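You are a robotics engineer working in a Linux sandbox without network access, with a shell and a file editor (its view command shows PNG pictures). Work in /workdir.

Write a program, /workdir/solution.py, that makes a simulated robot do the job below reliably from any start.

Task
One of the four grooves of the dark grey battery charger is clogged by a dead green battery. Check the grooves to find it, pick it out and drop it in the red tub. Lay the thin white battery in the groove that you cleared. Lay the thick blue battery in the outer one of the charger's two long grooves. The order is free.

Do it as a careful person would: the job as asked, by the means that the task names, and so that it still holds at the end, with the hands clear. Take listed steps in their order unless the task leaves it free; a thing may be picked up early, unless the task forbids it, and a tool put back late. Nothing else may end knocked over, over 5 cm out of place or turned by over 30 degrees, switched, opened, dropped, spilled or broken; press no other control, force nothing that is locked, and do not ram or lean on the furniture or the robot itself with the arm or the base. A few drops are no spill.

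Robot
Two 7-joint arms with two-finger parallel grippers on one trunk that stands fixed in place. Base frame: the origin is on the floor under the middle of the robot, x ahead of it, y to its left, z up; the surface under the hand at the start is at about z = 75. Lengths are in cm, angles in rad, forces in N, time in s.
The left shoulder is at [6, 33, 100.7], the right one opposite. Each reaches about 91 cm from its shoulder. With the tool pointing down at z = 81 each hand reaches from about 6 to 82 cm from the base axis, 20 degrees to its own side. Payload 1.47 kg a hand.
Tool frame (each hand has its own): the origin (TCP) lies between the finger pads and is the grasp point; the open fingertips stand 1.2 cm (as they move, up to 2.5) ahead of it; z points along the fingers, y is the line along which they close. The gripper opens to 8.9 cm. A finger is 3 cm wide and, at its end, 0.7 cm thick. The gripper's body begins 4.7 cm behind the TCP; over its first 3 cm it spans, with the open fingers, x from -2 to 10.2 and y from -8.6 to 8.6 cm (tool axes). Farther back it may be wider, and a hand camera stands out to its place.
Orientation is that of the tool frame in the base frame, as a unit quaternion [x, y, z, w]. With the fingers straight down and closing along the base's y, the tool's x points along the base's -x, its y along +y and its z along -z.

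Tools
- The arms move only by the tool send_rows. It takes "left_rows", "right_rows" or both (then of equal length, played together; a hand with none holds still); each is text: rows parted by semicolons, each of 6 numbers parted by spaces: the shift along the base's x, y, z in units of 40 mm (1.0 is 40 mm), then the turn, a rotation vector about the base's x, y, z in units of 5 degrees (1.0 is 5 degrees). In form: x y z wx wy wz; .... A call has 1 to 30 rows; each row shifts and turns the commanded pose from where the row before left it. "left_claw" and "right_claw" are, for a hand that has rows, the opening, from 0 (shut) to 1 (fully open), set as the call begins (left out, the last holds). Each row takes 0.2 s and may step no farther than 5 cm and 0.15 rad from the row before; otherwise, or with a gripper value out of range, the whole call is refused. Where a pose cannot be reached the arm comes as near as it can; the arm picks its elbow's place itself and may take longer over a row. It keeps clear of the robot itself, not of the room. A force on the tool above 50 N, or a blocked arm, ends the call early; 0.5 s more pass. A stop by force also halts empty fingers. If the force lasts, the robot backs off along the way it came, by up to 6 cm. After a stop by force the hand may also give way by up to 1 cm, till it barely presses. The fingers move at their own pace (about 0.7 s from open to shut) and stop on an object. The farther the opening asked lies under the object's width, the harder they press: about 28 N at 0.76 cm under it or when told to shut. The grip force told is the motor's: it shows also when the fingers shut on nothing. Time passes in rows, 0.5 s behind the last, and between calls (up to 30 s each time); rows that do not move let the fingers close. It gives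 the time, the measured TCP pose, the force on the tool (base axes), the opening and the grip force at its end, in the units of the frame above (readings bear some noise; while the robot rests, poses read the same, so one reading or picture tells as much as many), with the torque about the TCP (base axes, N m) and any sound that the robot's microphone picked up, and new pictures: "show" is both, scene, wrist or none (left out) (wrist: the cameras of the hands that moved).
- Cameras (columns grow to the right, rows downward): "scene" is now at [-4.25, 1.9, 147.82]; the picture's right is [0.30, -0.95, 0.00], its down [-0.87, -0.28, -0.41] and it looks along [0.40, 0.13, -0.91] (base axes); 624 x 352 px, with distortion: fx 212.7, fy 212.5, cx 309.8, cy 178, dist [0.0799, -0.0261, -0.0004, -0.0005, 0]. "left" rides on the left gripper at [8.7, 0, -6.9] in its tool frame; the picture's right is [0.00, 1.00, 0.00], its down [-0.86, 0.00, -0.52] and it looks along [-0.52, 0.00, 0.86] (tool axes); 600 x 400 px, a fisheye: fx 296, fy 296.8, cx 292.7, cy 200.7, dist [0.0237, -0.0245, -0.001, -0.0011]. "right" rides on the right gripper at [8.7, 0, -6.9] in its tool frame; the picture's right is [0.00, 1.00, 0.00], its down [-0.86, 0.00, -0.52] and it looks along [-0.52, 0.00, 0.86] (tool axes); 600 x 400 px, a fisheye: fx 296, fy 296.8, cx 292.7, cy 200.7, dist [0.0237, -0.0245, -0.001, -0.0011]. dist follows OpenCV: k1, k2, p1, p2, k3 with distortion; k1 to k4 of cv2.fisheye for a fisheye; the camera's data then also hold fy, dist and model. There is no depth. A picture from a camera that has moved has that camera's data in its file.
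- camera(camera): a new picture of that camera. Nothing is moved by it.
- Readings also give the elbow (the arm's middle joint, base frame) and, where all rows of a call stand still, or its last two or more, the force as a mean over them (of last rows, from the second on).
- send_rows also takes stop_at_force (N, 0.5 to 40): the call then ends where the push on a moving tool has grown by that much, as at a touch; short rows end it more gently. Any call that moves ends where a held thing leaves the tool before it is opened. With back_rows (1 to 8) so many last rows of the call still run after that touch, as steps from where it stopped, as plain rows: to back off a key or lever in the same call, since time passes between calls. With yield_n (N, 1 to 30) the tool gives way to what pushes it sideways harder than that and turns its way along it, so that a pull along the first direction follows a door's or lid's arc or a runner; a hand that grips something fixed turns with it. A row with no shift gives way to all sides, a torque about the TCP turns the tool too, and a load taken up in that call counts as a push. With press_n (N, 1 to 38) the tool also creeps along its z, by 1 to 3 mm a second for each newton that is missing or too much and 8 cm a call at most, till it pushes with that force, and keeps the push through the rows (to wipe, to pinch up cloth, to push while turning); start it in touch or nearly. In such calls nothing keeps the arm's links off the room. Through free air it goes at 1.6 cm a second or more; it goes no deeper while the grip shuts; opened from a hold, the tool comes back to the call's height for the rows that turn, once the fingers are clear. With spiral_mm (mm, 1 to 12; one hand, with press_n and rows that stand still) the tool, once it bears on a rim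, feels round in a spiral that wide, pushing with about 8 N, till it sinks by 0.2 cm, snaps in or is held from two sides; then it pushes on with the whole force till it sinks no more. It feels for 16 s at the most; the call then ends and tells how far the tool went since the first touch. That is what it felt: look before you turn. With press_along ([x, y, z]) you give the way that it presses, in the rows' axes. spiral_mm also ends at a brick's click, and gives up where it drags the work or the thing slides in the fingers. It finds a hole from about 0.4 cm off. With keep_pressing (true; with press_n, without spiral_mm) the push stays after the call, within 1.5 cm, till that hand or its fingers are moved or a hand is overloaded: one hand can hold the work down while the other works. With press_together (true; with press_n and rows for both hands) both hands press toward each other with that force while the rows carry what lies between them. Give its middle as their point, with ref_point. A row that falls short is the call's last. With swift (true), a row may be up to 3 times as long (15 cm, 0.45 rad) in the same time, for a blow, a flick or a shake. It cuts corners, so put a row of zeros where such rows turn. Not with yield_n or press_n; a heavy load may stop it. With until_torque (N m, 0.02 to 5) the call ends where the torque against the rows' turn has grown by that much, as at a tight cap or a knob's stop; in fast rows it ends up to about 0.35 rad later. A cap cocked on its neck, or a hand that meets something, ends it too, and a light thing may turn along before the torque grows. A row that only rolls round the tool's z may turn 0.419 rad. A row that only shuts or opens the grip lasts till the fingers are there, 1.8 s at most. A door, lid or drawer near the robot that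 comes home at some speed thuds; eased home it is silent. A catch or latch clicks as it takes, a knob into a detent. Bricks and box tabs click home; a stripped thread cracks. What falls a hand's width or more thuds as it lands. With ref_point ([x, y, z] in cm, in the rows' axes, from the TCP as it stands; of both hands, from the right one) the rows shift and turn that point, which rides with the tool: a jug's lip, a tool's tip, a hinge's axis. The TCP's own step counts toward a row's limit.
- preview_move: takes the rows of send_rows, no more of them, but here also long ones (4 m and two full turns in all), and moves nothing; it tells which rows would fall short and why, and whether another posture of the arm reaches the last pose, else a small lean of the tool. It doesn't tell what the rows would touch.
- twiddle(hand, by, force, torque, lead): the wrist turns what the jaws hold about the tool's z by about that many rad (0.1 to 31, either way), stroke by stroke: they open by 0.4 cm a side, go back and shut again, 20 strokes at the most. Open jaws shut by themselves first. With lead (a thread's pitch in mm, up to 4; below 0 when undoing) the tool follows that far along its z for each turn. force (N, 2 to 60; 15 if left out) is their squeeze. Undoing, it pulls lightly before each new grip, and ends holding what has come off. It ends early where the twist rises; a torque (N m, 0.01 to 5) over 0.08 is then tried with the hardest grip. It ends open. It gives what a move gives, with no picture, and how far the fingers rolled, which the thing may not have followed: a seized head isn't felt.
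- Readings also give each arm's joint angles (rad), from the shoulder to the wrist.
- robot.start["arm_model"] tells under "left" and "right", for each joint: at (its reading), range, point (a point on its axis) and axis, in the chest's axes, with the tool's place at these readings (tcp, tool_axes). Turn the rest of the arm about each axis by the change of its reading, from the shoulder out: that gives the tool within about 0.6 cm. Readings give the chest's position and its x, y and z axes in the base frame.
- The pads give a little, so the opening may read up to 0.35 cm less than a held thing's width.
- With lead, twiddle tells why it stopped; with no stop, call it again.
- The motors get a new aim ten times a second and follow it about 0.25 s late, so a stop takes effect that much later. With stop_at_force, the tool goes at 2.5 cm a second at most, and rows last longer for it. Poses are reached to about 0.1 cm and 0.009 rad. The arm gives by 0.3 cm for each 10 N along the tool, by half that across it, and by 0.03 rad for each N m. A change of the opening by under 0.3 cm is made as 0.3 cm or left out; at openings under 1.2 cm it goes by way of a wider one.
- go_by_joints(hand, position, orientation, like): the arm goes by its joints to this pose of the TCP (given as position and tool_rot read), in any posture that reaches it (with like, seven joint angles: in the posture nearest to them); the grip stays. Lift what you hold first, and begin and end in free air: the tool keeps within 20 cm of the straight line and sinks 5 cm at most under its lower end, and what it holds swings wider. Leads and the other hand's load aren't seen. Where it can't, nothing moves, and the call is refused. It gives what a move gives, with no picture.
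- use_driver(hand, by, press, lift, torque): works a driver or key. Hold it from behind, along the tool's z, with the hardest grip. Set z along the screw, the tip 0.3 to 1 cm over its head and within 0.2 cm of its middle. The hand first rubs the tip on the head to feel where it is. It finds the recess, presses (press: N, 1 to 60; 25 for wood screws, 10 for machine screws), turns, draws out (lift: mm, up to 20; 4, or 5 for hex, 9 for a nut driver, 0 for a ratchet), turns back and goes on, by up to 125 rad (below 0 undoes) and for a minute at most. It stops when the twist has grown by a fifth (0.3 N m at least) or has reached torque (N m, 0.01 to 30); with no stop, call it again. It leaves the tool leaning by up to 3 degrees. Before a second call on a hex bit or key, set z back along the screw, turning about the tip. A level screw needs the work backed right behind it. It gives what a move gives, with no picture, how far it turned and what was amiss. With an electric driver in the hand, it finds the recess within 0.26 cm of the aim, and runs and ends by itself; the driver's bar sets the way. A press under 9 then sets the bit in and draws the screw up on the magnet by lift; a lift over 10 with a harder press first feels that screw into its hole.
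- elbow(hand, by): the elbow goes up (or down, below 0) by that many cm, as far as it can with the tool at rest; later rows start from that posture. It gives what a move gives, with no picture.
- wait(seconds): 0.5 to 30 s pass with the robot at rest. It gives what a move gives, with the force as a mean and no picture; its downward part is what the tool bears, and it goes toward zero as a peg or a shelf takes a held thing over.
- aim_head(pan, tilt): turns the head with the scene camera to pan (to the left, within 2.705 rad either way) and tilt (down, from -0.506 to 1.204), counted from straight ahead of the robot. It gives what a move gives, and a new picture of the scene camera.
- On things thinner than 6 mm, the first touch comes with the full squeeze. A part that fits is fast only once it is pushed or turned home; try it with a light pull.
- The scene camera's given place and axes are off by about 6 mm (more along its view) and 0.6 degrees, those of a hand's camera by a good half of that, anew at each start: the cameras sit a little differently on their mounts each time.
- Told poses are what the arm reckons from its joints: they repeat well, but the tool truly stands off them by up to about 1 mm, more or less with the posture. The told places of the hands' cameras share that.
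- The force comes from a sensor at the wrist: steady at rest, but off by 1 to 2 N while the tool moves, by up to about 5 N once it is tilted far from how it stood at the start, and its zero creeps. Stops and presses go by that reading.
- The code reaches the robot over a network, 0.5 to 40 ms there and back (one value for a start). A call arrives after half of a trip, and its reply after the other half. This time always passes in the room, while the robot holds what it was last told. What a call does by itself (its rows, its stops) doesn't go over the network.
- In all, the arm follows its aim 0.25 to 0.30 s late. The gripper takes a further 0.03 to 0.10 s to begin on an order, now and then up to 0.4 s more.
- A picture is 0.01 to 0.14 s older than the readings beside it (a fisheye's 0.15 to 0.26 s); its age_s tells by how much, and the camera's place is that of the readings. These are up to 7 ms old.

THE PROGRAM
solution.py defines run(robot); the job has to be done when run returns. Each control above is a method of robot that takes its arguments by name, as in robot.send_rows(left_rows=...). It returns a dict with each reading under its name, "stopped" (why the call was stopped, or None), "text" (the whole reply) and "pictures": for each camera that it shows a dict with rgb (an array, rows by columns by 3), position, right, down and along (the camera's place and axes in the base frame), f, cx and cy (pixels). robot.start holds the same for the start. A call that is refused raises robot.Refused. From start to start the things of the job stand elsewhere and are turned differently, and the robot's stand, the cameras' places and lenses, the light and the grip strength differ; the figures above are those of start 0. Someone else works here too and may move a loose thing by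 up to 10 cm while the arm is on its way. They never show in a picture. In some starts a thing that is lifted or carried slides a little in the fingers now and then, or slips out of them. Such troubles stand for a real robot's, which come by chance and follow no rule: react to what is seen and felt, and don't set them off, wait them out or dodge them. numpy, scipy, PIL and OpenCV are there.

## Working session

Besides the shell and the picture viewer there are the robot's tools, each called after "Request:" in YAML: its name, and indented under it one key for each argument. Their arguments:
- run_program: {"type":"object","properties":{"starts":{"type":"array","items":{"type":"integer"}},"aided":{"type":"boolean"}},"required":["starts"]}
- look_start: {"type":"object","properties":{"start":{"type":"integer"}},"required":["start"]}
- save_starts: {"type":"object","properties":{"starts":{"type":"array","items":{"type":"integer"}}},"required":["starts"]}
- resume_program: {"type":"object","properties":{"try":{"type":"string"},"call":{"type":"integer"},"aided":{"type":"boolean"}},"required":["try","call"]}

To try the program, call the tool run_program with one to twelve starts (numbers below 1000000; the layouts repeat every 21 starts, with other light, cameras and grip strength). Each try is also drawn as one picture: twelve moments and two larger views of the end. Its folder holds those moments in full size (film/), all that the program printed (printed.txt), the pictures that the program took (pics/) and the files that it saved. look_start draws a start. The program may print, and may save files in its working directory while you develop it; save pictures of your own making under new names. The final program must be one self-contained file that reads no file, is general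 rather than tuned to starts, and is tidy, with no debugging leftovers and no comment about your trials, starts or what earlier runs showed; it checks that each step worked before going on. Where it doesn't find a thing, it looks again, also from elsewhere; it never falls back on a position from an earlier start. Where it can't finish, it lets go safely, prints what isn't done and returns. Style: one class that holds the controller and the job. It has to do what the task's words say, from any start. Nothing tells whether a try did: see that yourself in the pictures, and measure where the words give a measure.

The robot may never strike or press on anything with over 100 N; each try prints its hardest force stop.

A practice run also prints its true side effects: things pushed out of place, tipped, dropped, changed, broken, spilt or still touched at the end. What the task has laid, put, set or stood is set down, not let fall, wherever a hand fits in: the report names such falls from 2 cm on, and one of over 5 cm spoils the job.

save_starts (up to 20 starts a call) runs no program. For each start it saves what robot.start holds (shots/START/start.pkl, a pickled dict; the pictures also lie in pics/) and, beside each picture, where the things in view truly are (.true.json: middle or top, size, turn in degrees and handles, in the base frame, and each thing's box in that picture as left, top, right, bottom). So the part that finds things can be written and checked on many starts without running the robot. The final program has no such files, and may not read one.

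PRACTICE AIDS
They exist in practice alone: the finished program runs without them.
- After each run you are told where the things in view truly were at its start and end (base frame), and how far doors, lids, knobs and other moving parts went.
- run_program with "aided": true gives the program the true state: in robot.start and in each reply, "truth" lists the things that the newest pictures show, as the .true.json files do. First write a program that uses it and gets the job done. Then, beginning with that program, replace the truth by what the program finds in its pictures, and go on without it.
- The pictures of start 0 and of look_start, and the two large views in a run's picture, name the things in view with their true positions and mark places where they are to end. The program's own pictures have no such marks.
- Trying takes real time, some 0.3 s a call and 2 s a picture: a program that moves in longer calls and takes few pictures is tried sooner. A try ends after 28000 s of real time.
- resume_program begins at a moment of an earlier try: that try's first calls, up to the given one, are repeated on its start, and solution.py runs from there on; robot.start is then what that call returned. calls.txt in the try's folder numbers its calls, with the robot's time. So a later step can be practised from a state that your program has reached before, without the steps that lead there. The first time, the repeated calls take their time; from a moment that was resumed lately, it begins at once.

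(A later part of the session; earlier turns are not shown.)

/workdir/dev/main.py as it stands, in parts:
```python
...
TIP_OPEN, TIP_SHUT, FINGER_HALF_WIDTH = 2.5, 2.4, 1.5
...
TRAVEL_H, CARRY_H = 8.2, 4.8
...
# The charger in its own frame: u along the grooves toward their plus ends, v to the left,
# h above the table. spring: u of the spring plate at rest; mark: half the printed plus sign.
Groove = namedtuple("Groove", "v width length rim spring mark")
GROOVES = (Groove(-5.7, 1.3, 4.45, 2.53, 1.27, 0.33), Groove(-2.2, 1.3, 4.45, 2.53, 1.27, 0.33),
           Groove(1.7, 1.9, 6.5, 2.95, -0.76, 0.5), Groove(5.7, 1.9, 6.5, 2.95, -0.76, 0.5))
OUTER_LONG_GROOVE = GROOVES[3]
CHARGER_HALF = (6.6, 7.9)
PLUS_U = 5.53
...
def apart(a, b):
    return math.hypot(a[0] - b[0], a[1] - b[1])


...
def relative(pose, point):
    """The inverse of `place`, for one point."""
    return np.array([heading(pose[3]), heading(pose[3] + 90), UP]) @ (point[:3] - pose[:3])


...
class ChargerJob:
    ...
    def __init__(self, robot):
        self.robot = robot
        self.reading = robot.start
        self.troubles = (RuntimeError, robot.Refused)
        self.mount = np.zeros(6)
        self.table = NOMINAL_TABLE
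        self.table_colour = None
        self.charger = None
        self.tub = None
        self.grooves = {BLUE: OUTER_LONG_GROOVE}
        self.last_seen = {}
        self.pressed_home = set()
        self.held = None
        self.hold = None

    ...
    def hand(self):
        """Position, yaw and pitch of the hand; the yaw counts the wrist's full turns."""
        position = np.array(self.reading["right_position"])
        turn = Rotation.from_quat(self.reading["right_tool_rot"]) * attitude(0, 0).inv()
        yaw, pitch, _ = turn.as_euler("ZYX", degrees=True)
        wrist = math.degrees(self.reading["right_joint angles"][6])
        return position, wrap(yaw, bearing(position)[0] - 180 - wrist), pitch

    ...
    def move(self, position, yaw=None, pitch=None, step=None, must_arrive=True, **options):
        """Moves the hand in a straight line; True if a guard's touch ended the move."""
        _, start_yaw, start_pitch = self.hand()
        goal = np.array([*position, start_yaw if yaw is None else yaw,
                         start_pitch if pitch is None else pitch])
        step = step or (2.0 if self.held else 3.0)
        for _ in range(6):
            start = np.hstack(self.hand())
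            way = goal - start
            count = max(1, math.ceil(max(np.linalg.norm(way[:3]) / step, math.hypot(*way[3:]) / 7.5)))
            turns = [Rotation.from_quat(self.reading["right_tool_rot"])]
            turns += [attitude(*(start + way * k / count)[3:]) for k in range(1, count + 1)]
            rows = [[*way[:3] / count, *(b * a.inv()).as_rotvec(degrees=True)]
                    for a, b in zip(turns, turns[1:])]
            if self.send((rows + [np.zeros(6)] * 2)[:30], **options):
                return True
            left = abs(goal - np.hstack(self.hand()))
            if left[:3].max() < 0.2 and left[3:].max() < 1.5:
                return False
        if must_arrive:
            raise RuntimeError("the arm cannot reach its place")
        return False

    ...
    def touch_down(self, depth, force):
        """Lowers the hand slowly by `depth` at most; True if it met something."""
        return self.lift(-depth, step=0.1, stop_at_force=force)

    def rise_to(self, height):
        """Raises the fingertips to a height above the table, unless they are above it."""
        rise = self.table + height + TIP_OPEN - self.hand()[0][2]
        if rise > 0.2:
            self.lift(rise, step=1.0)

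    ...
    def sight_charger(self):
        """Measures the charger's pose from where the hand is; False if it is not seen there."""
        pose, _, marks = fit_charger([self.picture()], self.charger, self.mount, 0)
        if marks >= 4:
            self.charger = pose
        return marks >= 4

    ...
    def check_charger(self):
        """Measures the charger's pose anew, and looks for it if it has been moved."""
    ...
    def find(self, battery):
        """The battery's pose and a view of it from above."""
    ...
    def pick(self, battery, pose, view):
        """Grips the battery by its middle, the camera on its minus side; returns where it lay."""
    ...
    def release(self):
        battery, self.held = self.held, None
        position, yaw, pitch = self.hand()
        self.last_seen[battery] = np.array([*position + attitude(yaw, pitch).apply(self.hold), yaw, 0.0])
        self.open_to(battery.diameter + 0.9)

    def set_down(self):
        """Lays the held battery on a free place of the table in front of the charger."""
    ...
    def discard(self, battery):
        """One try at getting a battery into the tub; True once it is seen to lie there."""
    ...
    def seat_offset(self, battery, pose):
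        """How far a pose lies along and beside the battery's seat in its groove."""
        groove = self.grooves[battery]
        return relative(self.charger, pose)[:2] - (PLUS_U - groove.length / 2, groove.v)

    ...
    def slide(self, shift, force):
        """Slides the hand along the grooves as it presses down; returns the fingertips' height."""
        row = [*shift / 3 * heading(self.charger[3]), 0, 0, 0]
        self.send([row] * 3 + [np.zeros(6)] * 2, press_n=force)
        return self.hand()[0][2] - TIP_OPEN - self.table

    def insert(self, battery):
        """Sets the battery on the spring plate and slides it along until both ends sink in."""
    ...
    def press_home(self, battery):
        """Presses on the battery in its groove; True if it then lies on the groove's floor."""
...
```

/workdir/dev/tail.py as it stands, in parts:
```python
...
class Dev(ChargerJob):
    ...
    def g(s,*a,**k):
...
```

```bash
cd /workdir && sed -n 420,1100p dev/main.py; cat dev/tail.py
```

```text
    # Looking

    def picture(self):
        return self.robot.camera(camera="right")["pictures"]["right"]

    def view(self):
        return make_view(self.picture(), self.mount)

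    def on_table(self, point, height=0.0):
        return np.array([point[0], point[1], self.table + height, 0.0])

    def look_down_on(self, point, distance):
        """A view of a place on the table, from straight above where the arm reaches so far."""
        direction, reach = bearing(point)
        yaw = direction - np.interp(reach, [30, 55], [70, 180])
        pitch = np.interp(reach, [75, 95], [22, 50])
        sight = np.array([-math.sin(math.radians(22)), 0.0, math.cos(math.radians(22))])
        position = self.on_table(point)[:3] - attitude(yaw, pitch).apply(distance * sight + CAMERA_OFFSET)
        position[2] = max(position[2], self.table + TRAVEL_H + 3.0)
        self.rise_to(TRAVEL_H)
        self.move(position, yaw, pitch, must_arrive=False)
        return self.view()

    def survey(self, first, distance=34):
        """Views of the table, beginning where a thing was last seen, each with its middle."""
        for point in ([] if first is None else [first]) + list(SURVEY_POINTS):
            view = self.look_down_on(point, distance)
            if self.table_colour is None:
                self.table_colour = np.median(view.rgb[20:200, 120:480].reshape(-1, 3), 0)
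            yield view, self.on_table(point)

    def find_charger(self):
        """Finds the charger roughly; returns the view that shows it."""
        for view, middle in self.survey(self.charger):
            score, pose = match_charger(view, middle, 25, range(-180, 180, 6))
            if score > 0.6:
                self.charger = match_charger(view, pose, 1.5, range(-4, 5))[1]
                return view
        raise RuntimeError("the charger is not to be seen")

    def sight_charger(self):
        """Measures the charger's pose from where the hand is; False if it is not seen there."""
        pose, _, marks = fit_charger([self.picture()], self.charger, self.mount, 0)
        if marks >= 4:
            self.charger = pose
        return marks >= 4

    def hover_over_charger(self, u, v, height, turn, pitch):
        point = place(self.charger, u, v, height)
        self.move(point, self.reachable_yaw(self.charger[3] + turn, point), pitch)

    def check_charger(self):
        """Measures the charger's pose anew, and looks for it if it has been moved."""
        for _ in range(3):
            self.rise_to(TRAVEL_H)
            self.hover_over_charger(-3, 0, 13, -180, 10)
            if self.sight_charger():
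                return
            self.find_charger()
        raise RuntimeError("the charger's landmarks are not to be seen")

    def find_tub(self):
        """Finds the tub, and ends with the hand above it."""
        def rough_places():
            if self.tub is not None:
                yield self.tub
            for view, middle in self.survey(self.tub):
                found = spot_tub(view, middle, 35, self.table_colour)
                if found:
                    yield found[0]

        for point in rough_places():
            for _ in range(3):
                found = spot_tub(self.look_down_on(point, 23), self.on_table(point), 20, self.table_colour)
                if not found:
                    break
                pose, whole = found
                if whole and apart(pose, point) < 2.5:
                    self.tub = pose
                    return
                point = pose
        raise RuntimeError("the tub is not to be seen")

    def groove_under(self, point):
        u, v, _ = relative(self.charger, point)
        return next((g for g in GROOVES if abs(v - g.v) < g.width / 2 + 0.9
                     and g.spring - 1.5 < u < CHARGER_HALF[0]), None)

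    def resting_height(self, battery, point):
        on_charger = (abs(relative(self.charger, point)[:2]) < CHARGER_HALF).all()
        return battery.diameter / 2 + (DECK_H - 0.3 if on_charger else 0.0)

    def inspect(self, battery, point):
        """The battery's pose and the view from above that shows it, if it lies near a point."""
        for _ in range(3):
            view = self.look_down_on(point, 21)
            around = self.on_table(point, self.resting_height(battery, point))
            score, pose = spot_battery(view, battery, around, 13, self.table_colour)
            if score < 0.3:
                return None
            if apart(pose, point) < 3:
                pose, fit = fit_battery([view], battery, pose, self.table_colour)
                return (pose, view) if fit > 0.7 else None
            point = pose
        return None

    def find(self, battery):
        """The battery's pose and a view of it from above."""
        def likely_places():
            if battery in self.last_seen:
                yield self.last_seen[battery]
            for view, middle in self.survey(self.last_seen.get(battery)):
                around = self.on_table(middle, battery.diameter / 2)
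                score, pose = spot_battery(view, battery, around, 28, self.table_colour)
                if score > 0.3:
                    yield pose

        for point in likely_places():
            found = self.inspect(battery, point)
            if found:
                pose, view = found
                earlier_yaw = self.last_seen.get(battery, pose)[3]
                pose[3] = wrap(2 * pose[3], 2 * earlier_yaw) / 2
                if plus_print_ratio(view, battery, pose) < 0.5:
                    pose[3] += 180
                self.last_seen[battery] = pose
                return pose, view
        raise RuntimeError("it is not to be seen")

    # Getting ready

    def prepare(self):
        """Finds the charger and its clogged groove, calibrates the camera and finds the tub."""
        self.park_left_arm()
        self.go_to_rest()
        self.open_to(0)
        view = self.find_charger()
        if WHITE not in self.grooves:
            self.check_grooves(view)
        self.calibrate()
        self.find_tub()

    def check_grooves(self, view):
        """Notes the groove in which the green battery lies: the white one is to go there."""
        around = place(self.charger, 2, 0, DECK_H + GREEN.diameter / 2)
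        score, pose = spot_battery(view, GREEN, around, 14, self.table_colour)
        if score < 0.3:
            pose, _ = self.find(GREEN)
        self.last_seen[GREEN] = pose
        self.grooves[WHITE] = min((g for g in GROOVES if g.length == WHITE.length),
                                  key=lambda g: abs(relative(self.charger, pose)[1] - g.v))

    def calibrate(self):
        """Fits the camera's mount to views of the charger from all sides, and feels its height."""
        pictures = []
        for station in ((3, -5, 13, 0, 5), (3, 5, 13, 0, 5), (1, -3, 13, -90, 10),
                        (-2, 5, 16, -180, 20), (-3, -5, 13, -180, 10)):
            self.hover_over_charger(*station)
            pictures.append(self.picture())
        charger, mount, marks = fit_charger(pictures, self.charger, np.zeros(6), MOUNT_SPREAD)
        if marks < 4:
            raise RuntimeError("the views of the charger do not agree")
        self.charger, self.mount = charger, mount
        self.hover_over_charger(*BARE_DECK, DECK_H + TIP_SHUT + 5, -90, 0)
        self.lift(-3.5, step=0.5, stop_at_force=3)
        if self.reading["stopped"] or not self.touch_down(3, 3):
            raise RuntimeError("the charger's top is not where it was seen")
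        self.table = self.charger[2] = self.hand()[0][2] - TIP_SHUT - DECK_H
        self.charger, self.mount, _ = fit_charger(pictures, self.charger, np.zeros(6), MOUNT_SPREAD)
        self.rise_to(TRAVEL_H)

    # Handling a battery

    def pick(self, battery, pose, view):
        """Grips the battery by its middle, the camera on its minus side; returns where it lay."""
        for _ in range(2):
            self.rise_to(TRAVEL_H)
            self.move(self.on_table(pose, TRAVEL_H + 3.0)[:3], self.reachable_yaw(pose[3], pose), 0,
                      right_claw=(battery.diameter + 1.6) / FULL_OPENING)
            if self.move(pose[:3] + 6.5 * UP, step=0.5, stop_at_force=4):
                raise RuntimeError("something is in the way above it")
            close_view = self.view()
            pose, fit = max((fit_battery([view, close_view], battery, pose + [0, 0, rise, 0, 0],
                                         self.table_colour) for rise in (0, -1, 1, 2)),
                            key=lambda found: found[1])
            if fit < 0.7:
                raise RuntimeError("it is no longer where it was seen")
            if plus_print_ratio(close_view, battery, pose) > 0.5:
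                break
            pose[3:] = pose[3] + 180, -pose[4]
        if pose[2] - self.table < battery.diameter / 2 + 0.5:
            pose[2], pose[4] = self.table + battery.diameter / 2, 0.0
        self.last_seen[battery] = pose

        groove = self.groove_under(pose)
        tips = max(pose[2] - battery.bite, self.table + (groove.rim if groove else 0.0) + 0.1)
        self.move([*pose[:2], tips + TIP_OPEN + 2.0], wrap(pose[3], self.hand()[1]), step=1.0)
        if self.move([*pose[:2], tips + TIP_OPEN], step=0.15, stop_at_force=3):
            self.lift(0.1)
            if self.hand()[0][2] - TIP_OPEN > pose[2]:
                raise RuntimeError("the fingers cannot get down beside it")
        self.open_to(0)
        if abs(self.reading["right_grip_width"] + 0.05 - battery.diameter) > 0.25:
            self.open_to(self.reading["right_grip_width"] + 1.0)
            raise RuntimeError("the fingers did not close on it")
        position, yaw, pitch = self.hand()
        self.held = battery
        self.hold = attitude(yaw, pitch).inv().apply(pose[:3] - position) * [1, 0, 1]
        self.rise_to(max(CARRY_H, pose[2] - self.table + 2.5) - battery.bite)
        return pose

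    def move_held(self, point, yaw, pitch=0.0, **options):
        """Moves the held battery's middle to a point."""
        return self.move(point - attitude(yaw, pitch).apply(self.hold), yaw, pitch, **options)

    def carry(self, point, yaw):
        """Carries the held battery low over the table, but over the tub if that is near the way."""
        way = np.linspace(self.hand()[0], point[:3], 30)
        height = TRAVEL_H + 1 if min(apart(p, self.tub) for p in way) < 11 else CARRY_H
        if apart(way[0], self.charger) < 10:
            height = max(height, CARRY_H + 1)
        self.rise_to(height - self.held.bite)
        self.move_held(self.on_table(point, height)[:3], self.reachable_yaw(yaw, point))

    def release(self):
        battery, self.held = self.held, None
        position, yaw, pitch = self.hand()
        self.last_seen[battery] = np.array([*position + attitude(yaw, pitch).apply(self.hold), yaw, 0.0])
        self.open_to(battery.diameter + 0.9)

    def set_down(self):
        """Lays the held battery on a free place of the table in front of the charger."""
        others = [pose for battery, pose in self.last_seen.items() if battery != self.held]
        places = [place(self.charger, -14, v, 0) for v in (-6, 0, -12, 6)]
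        point = max(places, key=lambda p: min(8, apart(p, self.tub) - 7, *(apart(p, o) for o in others)))
        self.carry(point, self.charger[3] - 45)
        self.move_held(self.on_table(point, 2.5)[:3], self.hand()[1], step=0.5, stop_at_force=3)
        if not self.reading["stopped"]:
            self.touch_down(2.5, 3)
        self.release()

    def recover(self):
        """Leaves the hand empty and in free air after a step has failed."""
        try:
            if self.held:
                self.set_down()
            self.rise_to(TRAVEL_H)
        except self.troubles as trouble:
            print(f"While making room: {trouble}.")
        try:
            if not self.held:
                self.go_to_rest()
        except self.troubles as trouble:
            print(f"While going to rest: {trouble}.")

    # The tub

    def is_in_tub(self, pose):
        return abs(relative(self.tub, pose)[:2]).max() < TUB_SIDE / 2

    def drop_in_tub(self, lay):
        if self.groove_under(lay):
            self.carry(place(self.charger, -10, relative(self.charger, lay)[1], 0), self.hand()[1])
        direction, reach = bearing(self.tub)
        way = self.tub[:3] - self.on_table(self.hand()[0])[:3]
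        if np.linalg.norm(way) > 14 and reach < 80:
            self.carry(self.tub[:3] - 13 * way / np.linalg.norm(way), direction - 180)
        self.find_tub()
        direction, reach = bearing(self.tub)
        pitch = np.interp(reach, [66, 86], [0, 50])
        self.move_held(place(self.tub, 0, 0, TRAVEL_H + 1.5), direction - 180, pitch)
        if self.move_held(place(self.tub, 0, 0, 2.2 + pitch / 12), direction - 180, pitch,
                          step=0.5, stop_at_force=3):
            raise RuntimeError("the hand met something on its way into the tub")
        self.release()
        self.rise_to(TRAVEL_H + 1)

    def discard(self, battery):
        """One try at getting a battery into the tub; True once it is seen to lie there."""
        pose, view = self.find(battery)
        if apart(pose, self.tub) < 17:
            self.find_tub()
            if self.is_in_tub(pose):
                return True
        self.drop_in_tub(self.pick(battery, pose, view))
        return False

    # The grooves

    def seat_offset(self, battery, pose):
        """How far a pose lies along and beside the battery's seat in its groove."""
        groove = self.grooves[battery]
        return relative(self.charger, pose)[:2] - (PLUS_U - groove.length / 2, groove.v)

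    def hover_over_groove(self, battery):
        """Brings the held battery above its groove, along the groove's own line."""
        groove = self.grooves[battery]
        for _ in range(3):
            self.carry(place(self.charger, -10, groove.v, 0), self.charger[3])
            expected = self.charger
            point = place(expected, PLUS_U - groove.length / 2, groove.v, CARRY_H + 1.5)
            self.move_held(point, self.reachable_yaw(expected[3], point))
            if not self.sight_charger():
                self.check_charger()
            elif apart(self.charger, expected) < 1:
                return
        raise RuntimeError("the charger does not stay in its place")

    def slide(self, shift, force):
        """Slides the hand along the grooves as it presses down; returns the fingertips' height."""
        row = [*shift / 3 * heading(self.charger[3]), 0, 0, 0]
        self.send([row] * 3 + [np.zeros(6)] * 2, press_n=force)
        return self.hand()[0][2] - TIP_OPEN - self.table

    def insert(self, battery):
        """Sets the battery on the spring plate and slides it along until both ends sink in."""
        groove = self.grooves[battery]
        self.hover_over_groove(battery)
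        yaw = wrap(self.charger[3], self.hand()[1])
        point = place(self.charger, PLUS_U - groove.length / 2 - 0.3, groove.v,
                      groove.rim + battery.diameter / 2 + 1.3)
        self.move_held(point + 0.3 * UP, yaw, 2.0, step=0.5)
        self.move_held(point, yaw, 2.0)
        if not self.touch_down(1.9, 2.5):
            raise RuntimeError("the groove is not where it was seen")
        for _ in range(10):
            if self.slide(0.07, 4) < groove.rim + 0.2:
                break
        if self.slide(0, 8) > groove.rim + 0.3:
            raise RuntimeError("it did not sink into the groove")
        self.release()
        self.rise_to(CARRY_H + 0.5)

    def press_home(self, battery):
        """Presses on the battery in its groove; True if it then lies on the groove's floor."""
        groove = self.grooves[battery]
        seated = FLOOR_H + battery.diameter + TIP_SHUT
        middle = PLUS_U - groove.length / 2
        self.rise_to(CARRY_H + 0.5)
        self.open_to(0)
        self.hover_over_charger(middle, groove.v, seated + 3, 0, 0)
        if not self.sight_charger():
            raise RuntimeError("the charger is no longer in its place")
        self.hover_over_charger(middle, groove.v, seated + 1.8, 0, 0)
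        touched = self.touch_down(2.3, 10)
        height = self.hand()[0][2] - self.table
        self.rise_to(CARRY_H + 0.5)
        return touched and abs(height - seated) < 0.3

    def load(self, battery):
        """One try at laying a battery in its groove; True once it is seen and felt to lie there."""
        pose, view = self.find(battery)
        if apart(pose, self.charger) < 16:
            if not self.sight_charger():
                self.check_charger()
            along, aside = abs(self.seat_offset(battery, pose))
            if along < 0.5 and aside < 0.4 and battery in self.pressed_home:
                return True
        self.pressed_home.discard(battery)
        lay = self.pick(battery, pose, view)
        if lay[2] - self.table > battery.diameter:
            self.set_down()
            return False
        self.insert(battery)
        if self.press_home(battery):
            self.pressed_home.add(battery)
        return False

    # The job

    def persist(self, name, step, tries):
        """Repeats a step until it reports success; False if it never does."""
        for _ in range(tries):
            try:
                if step() is not False:
                    return True
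            except self.troubles as trouble:
                print(f"{name}: {trouble}.")
                self.recover()
        return False

    def run(self):
        if not self.persist("Getting ready", self.prepare, 4):
            print("Not done: nothing was moved, as the charger or the tub could not be found.")
            return
        cleared = self.persist("Green battery", lambda: self.discard(GREEN), 8)
        if not cleared:
            print("Not done: the green battery is not in the tub.")
        for battery in (WHITE, BLUE):
            if not self.persist(f"{battery.colour.title()} battery", lambda: self.load(battery), 10):
                print(f"Not done: the {battery.colour} battery is not in its groove.")
        self.recover()


def run(robot):
    ChargerJob(robot).run()


# ---- development wrapper ----
import pickle, functools, traceback
NAMES={'green':'alkaline AAA battery','white':'rechargeable AAA battery','blue':'lithium battery'}
class Dev(ChargerJob):
    def __init__(s,robot):
        super().__init__(robot); s.T={}; s.n=0; s.f=open('log.txt','w'); s.stack=[]; s.note(robot.start); s.springs=[]
    def log(s,*a):
        with np.printoptions(precision=2,suppress=True,linewidth=200): print('%6.1f'%s.reading['clock'],'/'.join(s.stack[-2:]),*a,file=s.f,flush=True)
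    def note(s,r):
        for t in r.get('truth') or []:
            if 'yaw' in t and 'centre' in t: s.T[t['name']]=t
        s.springs=[t['now'] for t in r.get('truth') or [] if 'now' in t and abs(t['now'])>0.005]
    def picture(s):
        r=s.robot.camera(camera='right'); s.note(r); s.n+=1
        pickle.dump({'pic':r['pictures']['right'],'last':{k:v for k,v in s.reading.items() if k!='pictures'},'truth':r.get('truth'),'mount':s.mount,'table':s.table,'tc':s.table_colour,'charger':s.charger},open(f'{s.n:02d}_{s.stack[-1] if s.stack else ""}.pkl','wb'))
        return r['pictures']['right']
    def tp(s,c): t=s.T[NAMES[c]]; return np.array([*t['centre'],t['yaw'],t['tilt']])
    def tc(s): t=s.T['battery charger']; return np.array([*t['centre'][:2],75,t['yaw']+90])
    def state(s,b,snap=True):
        if 'truth' not in s.robot.start: return ''
        if snap: s.picture()
        p=s.tp(b.colour); return f'true uvh {np.round(relative(s.tc(),p),2)} yaw {wrap(p[3]-s.tc()[3]):.0f} tilt {p[4]} spr {s.springs} chg {s.tc()}'
def traced(name):
    f=getattr(ChargerJob,name)
    def g(s,*a,**k):
        s.stack.append(name); aided='truth' in s.robot.start
        try:
            if name=='release' and s.stack[-2]=='insert': s.log('before release',s.reading['right_ft_force'],s.state(s.held))
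            r=f(s,*a,**k)
            if name=='calibrate': s.log('table',s.table,'mount',s.mount,'charger',s.charger,s.charger-s.tc() if aided else '')
            elif name=='find': s.log(a[0].colour,r[0],r[0]-s.tp(a[0].colour) if aided else '')
            elif name=='pick': s.log(r,'hold',s.hold,s.reading['right_grip_width'],np.array(s.reading['right_joint angles']),r-s.tp(a[0].colour) if aided else '')
            elif name=='find_tub': s.log(s.tub)
            elif name=='sight_charger': s.log(r,s.charger,s.charger-s.tc() if aided else '')
            elif name=='hover_over_groove' and aided:
                p,y,pi=s.hand(); t=s.tp(a[0].colour); s.log('hold err',attitude(y,pi).inv().apply(t[:3]-p)-s.hold,'yaw',wrap(t[3]-y),'tilt',t[4],np.array(s.reading['right_joint angles']))
            elif name=='slide': s.log(a[0],'%.2f'%(r-s.grooves[s.held].rim),s.reading['right_ft_force'],'Ty',s.reading['right_torque'][1],relative(s.charger,s.hand()[0]))
            elif name=='touch_down': s.log(r,'h %.2f'%(s.hand()[0][2]-s.table),s.reading['right_ft_force'])
            elif name in('insert','press_home'): s.log(r,s.state(a[0]))
            elif name in('discard','load','set_down','recover','drop_in_tub'): s.log(r)
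            return r
        except Exception as e:
            if not getattr(e,'seen',0): s.log('EXC',repr(e)[:200],np.hstack(s.hand()),np.array(s.reading['right_joint angles'])); e.seen=1
            raise
        finally: s.stack.pop()
    setattr(Dev,name,g)
for n in 'calibrate find pick find_tub find_charger inspect sight_charger hover_over_groove slide touch_down insert press_home discard load set_down recover drop_in_tub release carry go_to_rest'.split(): traced(n)
def run(robot):
    d=Dev(robot); d.run(); print('t',d.reading['clock'],'pics',d.n)
```

```bash
cd /workdir && head -60 runs/014_start0/log.txt | cut -c1-220; echo; sed -n 1,70p runs/014_start4/log.txt | grep -E "slide|touch|release|insert|hold err" | cut -c1-200
```

```text
  37.1 calibrate/touch_down True h 4.93 [-0.3, -0.1, 0.7]
  40.5 calibrate table 75.03 mount [ 0.26  0.38  0.24  0.04 -0.14 -0.04] charger [56.98 -5.69 75.03 -3.  ] [-0.02  0.11  0.03  0.  ]
  48.6 find_tub [ 26.7   35.7   75.03 -22.83]
  53.2 discard/find green [ 59.9  -11.83  77.75   2.17   0.  ] [-0.1   0.17 -0.34  0.17 -2.  ]
  70.7 discard/pick [ 59.89 -11.89  78.22   1.41  -5.41] hold [-0.06  0.    2.19] 1.04 [-0.07  0.58  0.52  1.74 -0.35  0.92 -2.57] [-0.11  0.11  0.12 -0.59 -7.41]
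  82.8 drop_in_tub/find_tub [ 26.74  35.72  75.03 -21.8 ]
  92.1 discard/drop_in_tub None
  92.1 discard False
  93.4 discard/find green [  27.04   35.67   75.56 -105.61    0.  ] [  0.04   0.17  -0.14  -0.61 -25.  ]
  95.0 discard/find_tub [ 26.67  35.68  75.03 -21.8 ]
  95.0 discard True
 102.6 load/find white [ 39.48 -19.05  75.56 112.04   0.  ] [-0.02  0.05  0.06  0.04  0.  ]
 121.9 load/pick [ 39.49 -19.04  75.56 111.98   0.  ] hold [0.01 0.   2.24] 1.04 [-0.32 -0.11  0.73  2.62  0.12  0.62  1.5 ] [-0.01  0.06  0.06 -0.02  0.  ]
 132.5 hover_over_groove/sight_charger True [56.98 -5.68 75.03 -3.  ] [-0.02  0.12  0.03 -0.  ]
 132.5 insert/hover_over_groove hold err [ 0.04 -0.02  0.07] yaw -0.136173649318863 tilt 2.0 [-0.27  0.68  0.8   1.71 -0.57  1.   -2.36]
 139.0 insert/touch_down True h 5.54 [0.3, -0.1, 0.7]
 140.6 insert/slide 0.07 0.50 [-0.9, -0.7, 4.1] Ty 0.1 [ 3.15 -5.69  5.53]
 142.1 insert/slide 0.07 0.48 [-1.4, -0.7, 4.2] Ty 0.11 [ 3.24 -5.62  5.51]
 143.7 insert/slide 0.07 0.48 [-1.5, 0.2, 3.8] Ty 0.1 [ 3.26 -5.62  5.51]
 145.2 insert/slide 0.07 0.48 [-2.0, -0.2, 3.7] Ty 0.06 [ 3.41 -5.57  5.51]
 146.8 insert/slide 0.07 0.48 [-1.4, -0.1, 3.7] Ty 0.07 [ 3.44 -5.57  5.51]
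 148.3 insert/slide 0.07 0.24 [-0.5, -0.3, 2.0] Ty 0.0 [ 3.5  -5.69  5.27]
 149.9 insert/slide 0.07 0.02 [-2.8, -0.4, 3.6] Ty -0.02 [ 3.48 -5.64  5.05]
 151.4 insert/slide 0 -0.01 [-2.5, -0.7, 6.4] Ty -0.1 [ 3.49 -5.63  5.02]
 151.4 insert/release before release [-2.5, -0.7, 6.4] true uvh [ 3.39 -5.53  2.8 ] yaw 0 tilt 2.0 spr [0.2] chg [57.  -5.8 75.  -3. ]
 156.7 load/insert None true uvh [ 3.39 -5.53  2.8 ] yaw 0 tilt 2.0 spr [0.2] chg [57.  -5.8 75.  -3. ]
 159.7 press_home/sight_charger True [57.03 -5.67 75.03 -2.97] [0.03 0.13 0.03 0.03]
 176.3 press_home/touch_down EXC RuntimeError('the arm cannot reach its place') [ 60.13 -11.42  80.2   -2.52  -0.45] [-0.25  0.73  0.76  1.72 -0.61  0.93 -2.34]
 185.8 recover None
 188.7 load/find white [ 60.03 -11.6   77.75  -2.88   0.  ] [ -0.07   0.1    0.45   0.12 -18.  ]
 188.7 load/sight_charger True [57.05 -5.56 75.03 -3.52] [-0.05  0.24  0.03 -0.52]
 206.7 load/pick EXC RuntimeError('the fingers did not close on it') [ 60.03 -11.62  80.21  -2.75   0.11] [-0.1   0.65  0.56  1.74 -0.43  0.88 -2.44]
 214.7 recover None
 217.7 load/find white [ 60.03 -11.51  77.75  -2.74   0.  ] [ -0.07   0.19   0.45   0.26 -13.  ]
 217.7 load/sight_charger True [57.   -5.67 75.03 -2.44] [-0.1   0.13  0.03  0.56]
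 235.0 load/pick EXC RuntimeError('the fingers did not close on it') [ 59.99 -11.54  80.26  -2.52   0.35] [-0.11  0.65  0.57  1.74 -0.43  0.88 -2.45]
 243.0 recover None
 246.0 load/find white [ 60.02 -11.53  77.75  -2.97   0.  ] [ -0.08   0.17   0.45   0.03 -15.  ]
 246.0 load/sight_charger True [57.04 -5.68 75.03 -2.52] [-0.06  0.12  0.03  0.48]
 263.4 load/pick EXC RuntimeError('the fingers did not close on it') [ 60.03 -11.56  80.2   -2.75   0.35] [-0.1   0.66  0.57  1.73 -0.43  0.89 -2.45]
 271.4 recover None
 274.4 load/find white [ 60.02 -11.53  77.75  -2.84   0.  ] [ -0.08   0.17   0.45   0.16 -17.  ]
 274.4 load/sight_charger True [57.04 -5.67 75.03 -2.53] [-0.06  0.13  0.03  0.47]
 291.8 load/pick EXC RuntimeError('the fingers did not close on it') [ 60.04 -11.45  80.19  -2.98   0.  ] [-0.11  0.66  0.58  1.74 -0.44  0.88 -2.43]
 299.8 recover None
 302.8 load/find white [ 60.06 -11.52  77.75  -2.72   0.  ] [ -0.04   0.08   0.45   0.28 -18.  ]
 302.8 load/sight_charger False [57.04 -5.67 75.03 -2.53] [-0.06  0.13  0.03  0.47]
 305.1 load/sight_charger True [57.03 -5.73 75.03 -2.7 ] [-0.07  0.07  0.03  0.3 ]
 323.1 load/pick EXC RuntimeError('the fingers did not close on it') [ 60.11 -11.48  80.24  -2.86   0.12] [-0.11  0.66  0.58  1.73 -0.45  0.89 -2.43]
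 331.1 recover None
 334.0 load/find white [ 60.08 -11.44  77.75  -2.79   0.  ] [ -0.02   0.16   0.45   0.21 -12.  ]
 334.0 load/sight_charger False [57.03 -5.73 75.03 -2.7 ] [-0.07  0.07  0.03  0.3 ]
 336.4 load/sight_charger True [57.07 -5.71 75.03 -2.61] [-0.03  0.09  0.03  0.39]
 355.0 load/pick EXC RuntimeError('the fingers did not close on it') [ 60.07 -11.51  80.24  -2.86   0.  ] [-0.11  0.66  0.58  1.73 -0.45  0.89 -2.43]
 363.1 recover None
 366.0 load/find white [ 60.08 -11.42  77.75  -2.98   0.  ] [ -0.02   0.18   0.45   0.02 -12.  ]
 366.0 load/sight_charger True [57.05 -5.69 75.03 -2.4 ] [-0.05  0.11  0.03  0.6 ]
 383.5 load/pick EXC RuntimeError('the fingers did not close on it') [ 60.1  -11.46  80.11  -2.75   0.23] [-0.1   0.66  0.57  1.73 -0.44  0.89 -2.44]
 391.6 recover None
 394.5 load/find white [ 60.01 -11.4   77.75  -2.49   0.  ] [ -0.09   0.2    0.45   0.51 -15.  ]

  40.0 calibrate/touch_down True h 4.92 [-0.1, 0.1, 0.3]
 139.0 insert/hover_over_groove hold err [-0.04  0.03 -0.02] yaw -0.021404906338005958 tilt 4.0 [-0.33  0.51  0.61  1.86 -0.37  0.89 -2.64]
 145.6 insert/touch_down True h 5.50 [0.2, 0.0, 0.5]
 147.2 insert/slide 0.07 0.45 [-0.8, -0.3, 3.9] Ty 0.11 [ 3.09 -5.65  5.48]
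 148.7 insert/slide 0.07 0.46 [-0.6, -0.3, 3.7] Ty 0.12 [ 3.13 -5.64  5.49]
 150.3 insert/slide 0.07 0.46 [-1.1, -0.1, 3.5] Ty 0.14 [ 3.24 -5.61  5.49]
 151.8 insert/slide 0.07 0.46 [-0.9, -0.1, 3.7] Ty 0.15 [ 3.27 -5.61  5.49]
 153.4 insert/slide 0.07 0.05 [-0.1, 0.7, 2.8] Ty 0.04 [ 3.32 -5.7   5.08]
 154.9 insert/slide 0 0.00 [-2.5, -0.1, 7.0] Ty -0.04 [ 3.32 -5.7   5.03]
 154.9 insert/release before release [-2.5, -0.1, 7.0] true uvh [ 3.3  -5.73  2.8 ] yaw 0 tilt 5.0 spr [0.21] chg [ 57.  -15.8  75.   -3. ]
 159.9 load/insert None true uvh [ 3.3  -5.73  2.8 ] yaw 0 tilt 5.0 spr [0.21] chg [ 57.  -15.8  75.   -3. ]
 179.3 press_home/touch_down EXC RuntimeError('the arm cannot reach its place') [ 60.16 -21.57  80.15  -2.86  -0.24] [-0.3   0.57  0.57  1.87 -0.42  0.82 -2.6 ]
 479.8 insert/hover_over_groove hold err [0.08 0.   0.06] yaw -0.1359220086056041 tilt 0.0 [ 0.07  0.55  0.39  1.73 -0.26  0.91 -2.53]
 485.6 insert/touch_down True h 6.29 [0.7, 0.2, 0.1]
 487.1 insert/slide 0.07 0.80 [-0.2, -0.3, 4.2] Ty 0.26 [2.08 5.74 6.25]
```

```bash
cd /workdir && grep -hE "insert|press_home" runs/014_start0/log.txt | tail -22 | cut -c1-170; echo; grep -hE "insert|press_home" runs/014_start4/log.txt | tail -20 | cut -c1-170; ls runs/014_start0 | head -20; cat runs/014_start0/calls.txt | sed -n 40,75p | cut -c1-140
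```

```text
 151.4 insert/slide 0 -0.01 [-2.5, -0.7, 6.4] Ty -0.1 [ 3.49 -5.63  5.02]
 151.4 insert/release before release [-2.5, -0.7, 6.4] true uvh [ 3.39 -5.53  2.8 ] yaw 0 tilt 2.0 spr [0.2] chg [57.  -5.8 75.  -3. ]
 156.7 load/insert None true uvh [ 3.39 -5.53  2.8 ] yaw 0 tilt 2.0 spr [0.2] chg [57.  -5.8 75.  -3. ]
 159.7 press_home/sight_charger True [57.03 -5.67 75.03 -2.97] [0.03 0.13 0.03 0.03]
 176.3 press_home/touch_down EXC RuntimeError('the arm cannot reach its place') [ 60.13 -11.42  80.2   -2.52  -0.45] [-0.25  0.73  0.76  1.72 -0.61  0.93 -2.34]
 478.5 insert/hover_over_groove hold err [-0.12 -0.05  0.03] yaw -0.36507966207844333 tilt 0.0 [ 0.1   0.78  0.62  1.46 -0.48  1.07 -2.28]
 484.1 insert/touch_down True h 6.27 [0.2, 0.7, 0.7]
 485.7 insert/slide 0.07 0.81 [-0.3, 0.2, 3.4] Ty 0.13 [2.04 5.74 6.26]
 487.2 insert/slide 0.07 0.80 [-0.7, 0.2, 3.3] Ty 0.13 [2.12 5.79 6.25]
 488.8 insert/slide 0.07 0.80 [-0.5, 1.0, 3.2] Ty 0.15 [2.14 5.8  6.25]
 490.3 insert/slide 0.07 0.80 [-0.9, 1.2, 3.2] Ty 0.1 [2.15 5.79 6.25]
 491.9 insert/slide 0.07 0.55 [-1.5, -0.1, 3.6] Ty 0.03 [2.26 5.71 6.  ]
 493.4 insert/slide 0.07 0.52 [-3.5, -0.9, 4.0] Ty 0.03 [2.26 5.75 5.97]
 494.9 insert/slide 0.07 0.50 [-3.4, 0.1, 3.8] Ty 0.07 [2.26 5.8  5.95]
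 496.5 insert/slide 0.07 0.43 [-2.9, 0.4, 2.9] Ty 0.07 [2.33 5.8  5.88]
 498.1 insert/slide 0.07 0.41 [-3.0, 0.3, 2.6] Ty 0.05 [2.33 5.81 5.86]
 499.6 insert/slide 0.07 0.33 [-3.7, 0.8, 4.4] Ty 0.05 [2.4  5.85 5.78]
 501.1 insert/slide 0 0.22 [-5.8, -0.5, 7.4] Ty -0.02 [2.41 5.88 5.67]
 501.1 insert/release before release [-5.8, -0.5, 7.4] true uvh [2.29 6.03 3.5 ] yaw 1 tilt 2.0 spr [0.16, 0.19] chg [57.2 -5.7 75.  -3. ]
 506.0 load/insert None true uvh [2.29 5.93 3.5 ] yaw 0 tilt 2.0 spr [0.16, 0.19] chg [57.2 -5.7 75.  -3. ]
 508.9 press_home/sight_charger True [57.21 -5.52 75.03 -3.15] [ 0.01  0.18  0.03 -0.15]
 525.6 press_home/touch_down EXC RuntimeError('the arm cannot reach its place') [59.9   0.09 80.77 -2.75  0.23] [ 0.12  0.83  0.6   1.45 -0.5   1.03 -2.27]

 159.9 load/insert None true uvh [ 3.3  -5.73  2.8 ] yaw 0 tilt 5.0 spr [0.21] chg [ 57.  -15.8  75.   -3. ]
 163.0 press_home/sight_charger True [ 57.04 -15.83  75.02  -2.98] [ 0.04 -0.03  0.02  0.02]
 179.3 press_home/touch_down EXC RuntimeError('the arm cannot reach its place') [ 60.16 -21.57  80.15  -2.86  -0.24] [-0.3   0.57  0.57  1.87 -0.42  0.82 -2.6 ]
 479.8 insert/hover_over_groove hold err [0.08 0.   0.06] yaw -0.1359220086056041 tilt 0.0 [ 0.07  0.55  0.39  1.73 -0.26  0.91 -2.53]
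 485.6 insert/touch_down True h 6.29 [0.7, 0.2, 0.1]
 487.1 insert/slide 0.07 0.80 [-0.2, -0.3, 4.2] Ty 0.26 [2.08 5.74 6.25]
 488.7 insert/slide 0.07 0.80 [-0.3, -0.5, 3.3] Ty 0.23 [2.12 5.76 6.25]
 490.2 insert/slide 0.07 0.81 [-0.2, -0.4, 3.3] Ty 0.24 [2.17 5.77 6.26]
 491.8 insert/slide 0.07 0.81 [-0.2, -0.5, 3.4] Ty 0.25 [2.19 5.79 6.26]
 493.3 insert/slide 0.07 0.50 [-0.3, -0.3, 2.0] Ty 0.12 [2.27 5.8  5.95]
 494.9 insert/slide 0.07 0.45 [-0.5, -0.4, 3.4] Ty 0.12 [2.27 5.81 5.9 ]
 496.4 insert/slide 0.07 0.37 [-1.5, 0.3, 2.9] Ty 0.13 [2.26 5.78 5.82]
 498.0 insert/slide 0.07 0.29 [-0.9, 1.4, 1.0] Ty 0.15 [2.33 5.81 5.74]
 499.6 insert/slide 0.07 0.27 [-2.6, 0.3, 2.7] Ty 0.17 [2.45 5.78 5.72]
 501.1 insert/slide 0.07 0.26 [-3.0, 0.4, 2.8] Ty 0.17 [2.46 5.78 5.71]
 502.7 insert/slide 0 -0.01 [-4.7, -0.7, 7.5] Ty 0.09 [2.52 5.8  5.44]
 502.7 insert/release before release [-4.7, -0.7, 7.5] true uvh [2.3  5.77 3.3 ] yaw 1 tilt 2.0 spr [0.21, 0.18] chg [ 57.3 -15.9  75.   -4. ]
 507.6 load/insert None true uvh [2.3  5.77 3.3 ] yaw 1 tilt 2.0 spr [0.21, 0.18] chg [ 57.3 -15.9  75.   -4. ]
 510.9 press_home/sight_charger True [ 57.33 -15.93  75.02  -3.68] [ 0.03 -0.03  0.02  0.32]
 527.8 press_home/touch_down EXC RuntimeError('the arm cannot reach its place') [ 60.12 -10.26  80.75  -3.55  -0.33] [ 0.07  0.61  0.38  1.72 -0.28  0.86 -2.5 ]
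01_find_charger.pkl
02_calibrate.pkl
03_calibrate.pkl
04_calibrate.pkl
05_calibrate.pkl
06_calibrate.pkl
07_find_tub.pkl
08_find_tub.pkl
09_find_tub.pkl
10_inspect.pkl
11_pick.pkl
12_find_tub.pkl
13_inspect.pkl
14_find_tub.pkl
15_find.pkl
16_inspect.pkl
17_pick.pkl
18_sight_charger.pkl
19_release.pkl
20_insert.pkl
40 82.8 s camera
41 84.4 s send_rows
42 88.0 s send_rows
43 89.7 s send_rows
44 92.1 s send_rows
45 93.4 s send_rows
46 93.4 s camera
47 95.0 s send_rows
48 95.0 s camera
49 99.4 s send_rows
50 99.4 s camera
51 102.6 s send_rows
52 102.6 s camera
53 108.7 s send_rows
54 111.4 s send_rows
55 111.4 s camera
56 114.3 s send_rows
57 118.0 s send_rows
58 120.0 s send_rows
59 121.9 s send_rows
60 128.4 s send_rows
61 130.2 s send_rows
62 132.5 s send_rows
63 132.6 s camera
64 134.6 s send_rows
65 135.7 s send_rows
66 139.0 s send_rows
67 140.6 s send_rows
68 142.1 s send_rows
69 143.7 s send_rows
70 145.2 s send_rows
71 146.8 s send_rows
72 148.3 s send_rows
73 149.9 s send_rows
74 151.4 s send_rows
75 151.4 s camera
```

```bash
cd /workdir && python3 - <<'EOF'
import re
s=open('dev/main.py').read()
def rep(a,b):
    global s
    assert s.count(a)==1,(s.count(a),a)
    s=s.replace(a,b)
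rep('''# h above the table. spring: u of the spring plate at rest; mark: half the printed plus sign.
Groove = namedtuple("Groove", "v width length rim spring mark")
GROOVES = (Groove(-5.7, 1.3, 4.45, 2.53, 1.27, 0.33), Groove(-2.2, 1.3, 4.45, 2.53, 1.27, 0.33),
           Groove(1.7, 1.9, 6.5, 2.95, -0.76, 0.5), Groove(5.7, 1.9, 6.5, 2.95, -0.76, 0.5))
''','''# h above the table. rim, plate: h of a groove's rim and of the top of its spring plate;
# mark: half the size of the plus sign on its floor.
Groove = namedtuple("Groove", "v width length rim plate mark")
GROOVES = (Groove(-5.7, 1.3, 4.45, 2.53, 2.77, 0.33), Groove(-2.2, 1.3, 4.45, 2.53, 2.77, 0.33),
           Groove(1.7, 1.9, 6.5, 2.95, 3.38, 0.5), Groove(5.7, 1.9, 6.5, 2.95, 3.38, 0.5))
''')
rep("and g.spring - 1.5 < u < CHARGER_HALF[0]), None)","and PLUS_U - g.length - 1.3 < u < CHARGER_HALF[0]), None)")
rep('''            left = abs(goal - np.hstack(self.hand()))
            if left[:3].max() < 0.2 and left[3:].max() < 1.5:
                return False
''','''            left = abs(goal - np.hstack(self.hand()))
            if left[:3].max() < 0.2 and left[3:].max() < 1.5 or "stop_at_force" in options and count <= 30:
                return False
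''')
rep('''        for _ in range(10):
            if self.slide(0.07, 4) < groove.rim + 0.2:
                break
        if self.slide(0, 8) > groove.rim + 0.3:
            raise RuntimeError("it did not sink into the groove")
        self.release()
''','''        on_plate = groove.plate + battery.diameter / 2 - battery.bite
        if not any(self.slide(0.07, 4) < on_plate - 0.17 and self.slide(0, 9) < groove.rim + 0.3
                   for _ in range(11)):
            raise RuntimeError("it did not sink into the groove")
        self.release()
''')
rep('''        touched = self.touch_down(2.3, 10)
        height = self.hand()[0][2] - self.table
        self.rise_to(CARRY_H + 0.5)
        return touched and abs(height - seated) < 0.3
''','''        pressed = self.touch_down(2.2, 2.5) and abs(self.slide(0, 10) + TIP_OPEN - seated) < 0.3
        self.rise_to(CARRY_H + 0.5)
        return pressed
''')
rep('''        if apart(pose, self.charger) < 16:
            if not self.sight_charger():
                self.check_charger()
            along, aside = abs(self.seat_offset(battery, pose))
            if along < 0.5 and aside < 0.4 and battery in self.pressed_home:
                return True
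        self.pressed_home.discard(battery)
        lay = self.pick(battery, pose, view)
        if lay[2] - self.table > battery.diameter:
            self.set_down()
            return False
        self.insert(battery)
        if self.press_home(battery):
            self.pressed_home.add(battery)
        return False
''','''        if self.is_in_groove(battery, pose):
            if self.press_home(battery):
                return True
            pose, view = self.find(battery)
        lay = self.pick(battery, pose, view)
        if lay[2] - self.table > battery.diameter:
            self.set_down()
        else:
            self.insert(battery)
        return False
''')
rep('''    def seat_offset(self, battery, pose):
        """How far a pose lies along and beside the battery's seat in its groove."""
        groove = self.grooves[battery]
        return relative(self.charger, pose)[:2] - (PLUS_U - groove.length / 2, groove.v)
''','''    def is_in_groove(self, battery, pose):
        """Whether a battery, just seen from above, lies over its seat."""
        if apart(pose, self.charger) > 16:
            return False
        if not self.sight_charger():
            self.check_charger()
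        groove = self.grooves[battery]
        u, v, _ = relative(self.charger, pose)
        return abs(u - PLUS_U + groove.length / 2) < 0.5 and abs(v - groove.v) < 0.4
''')
rep("        self.pressed_home = set()\n","")
open('dev/main.py','w').write(s)
t=open('dev/tail.py').read()
t=t.replace("'%.2f'%(r-s.grooves[s.held].rim)","a[1],'%.2f'%(r-(s.grooves[s.held].rim if s.held else 0))")
t=t.replace("elif name in('discard','load',","elif name in('discard','load','is_in_groove',").replace("'calibrate find pick","'is_in_groove calibrate find pick")
open('dev/tail.py','w').write(t)
EOF
cat dev/main.py dev/tail.py > solution.py && python3 -c "import solution"
```

```text
(no output)
```

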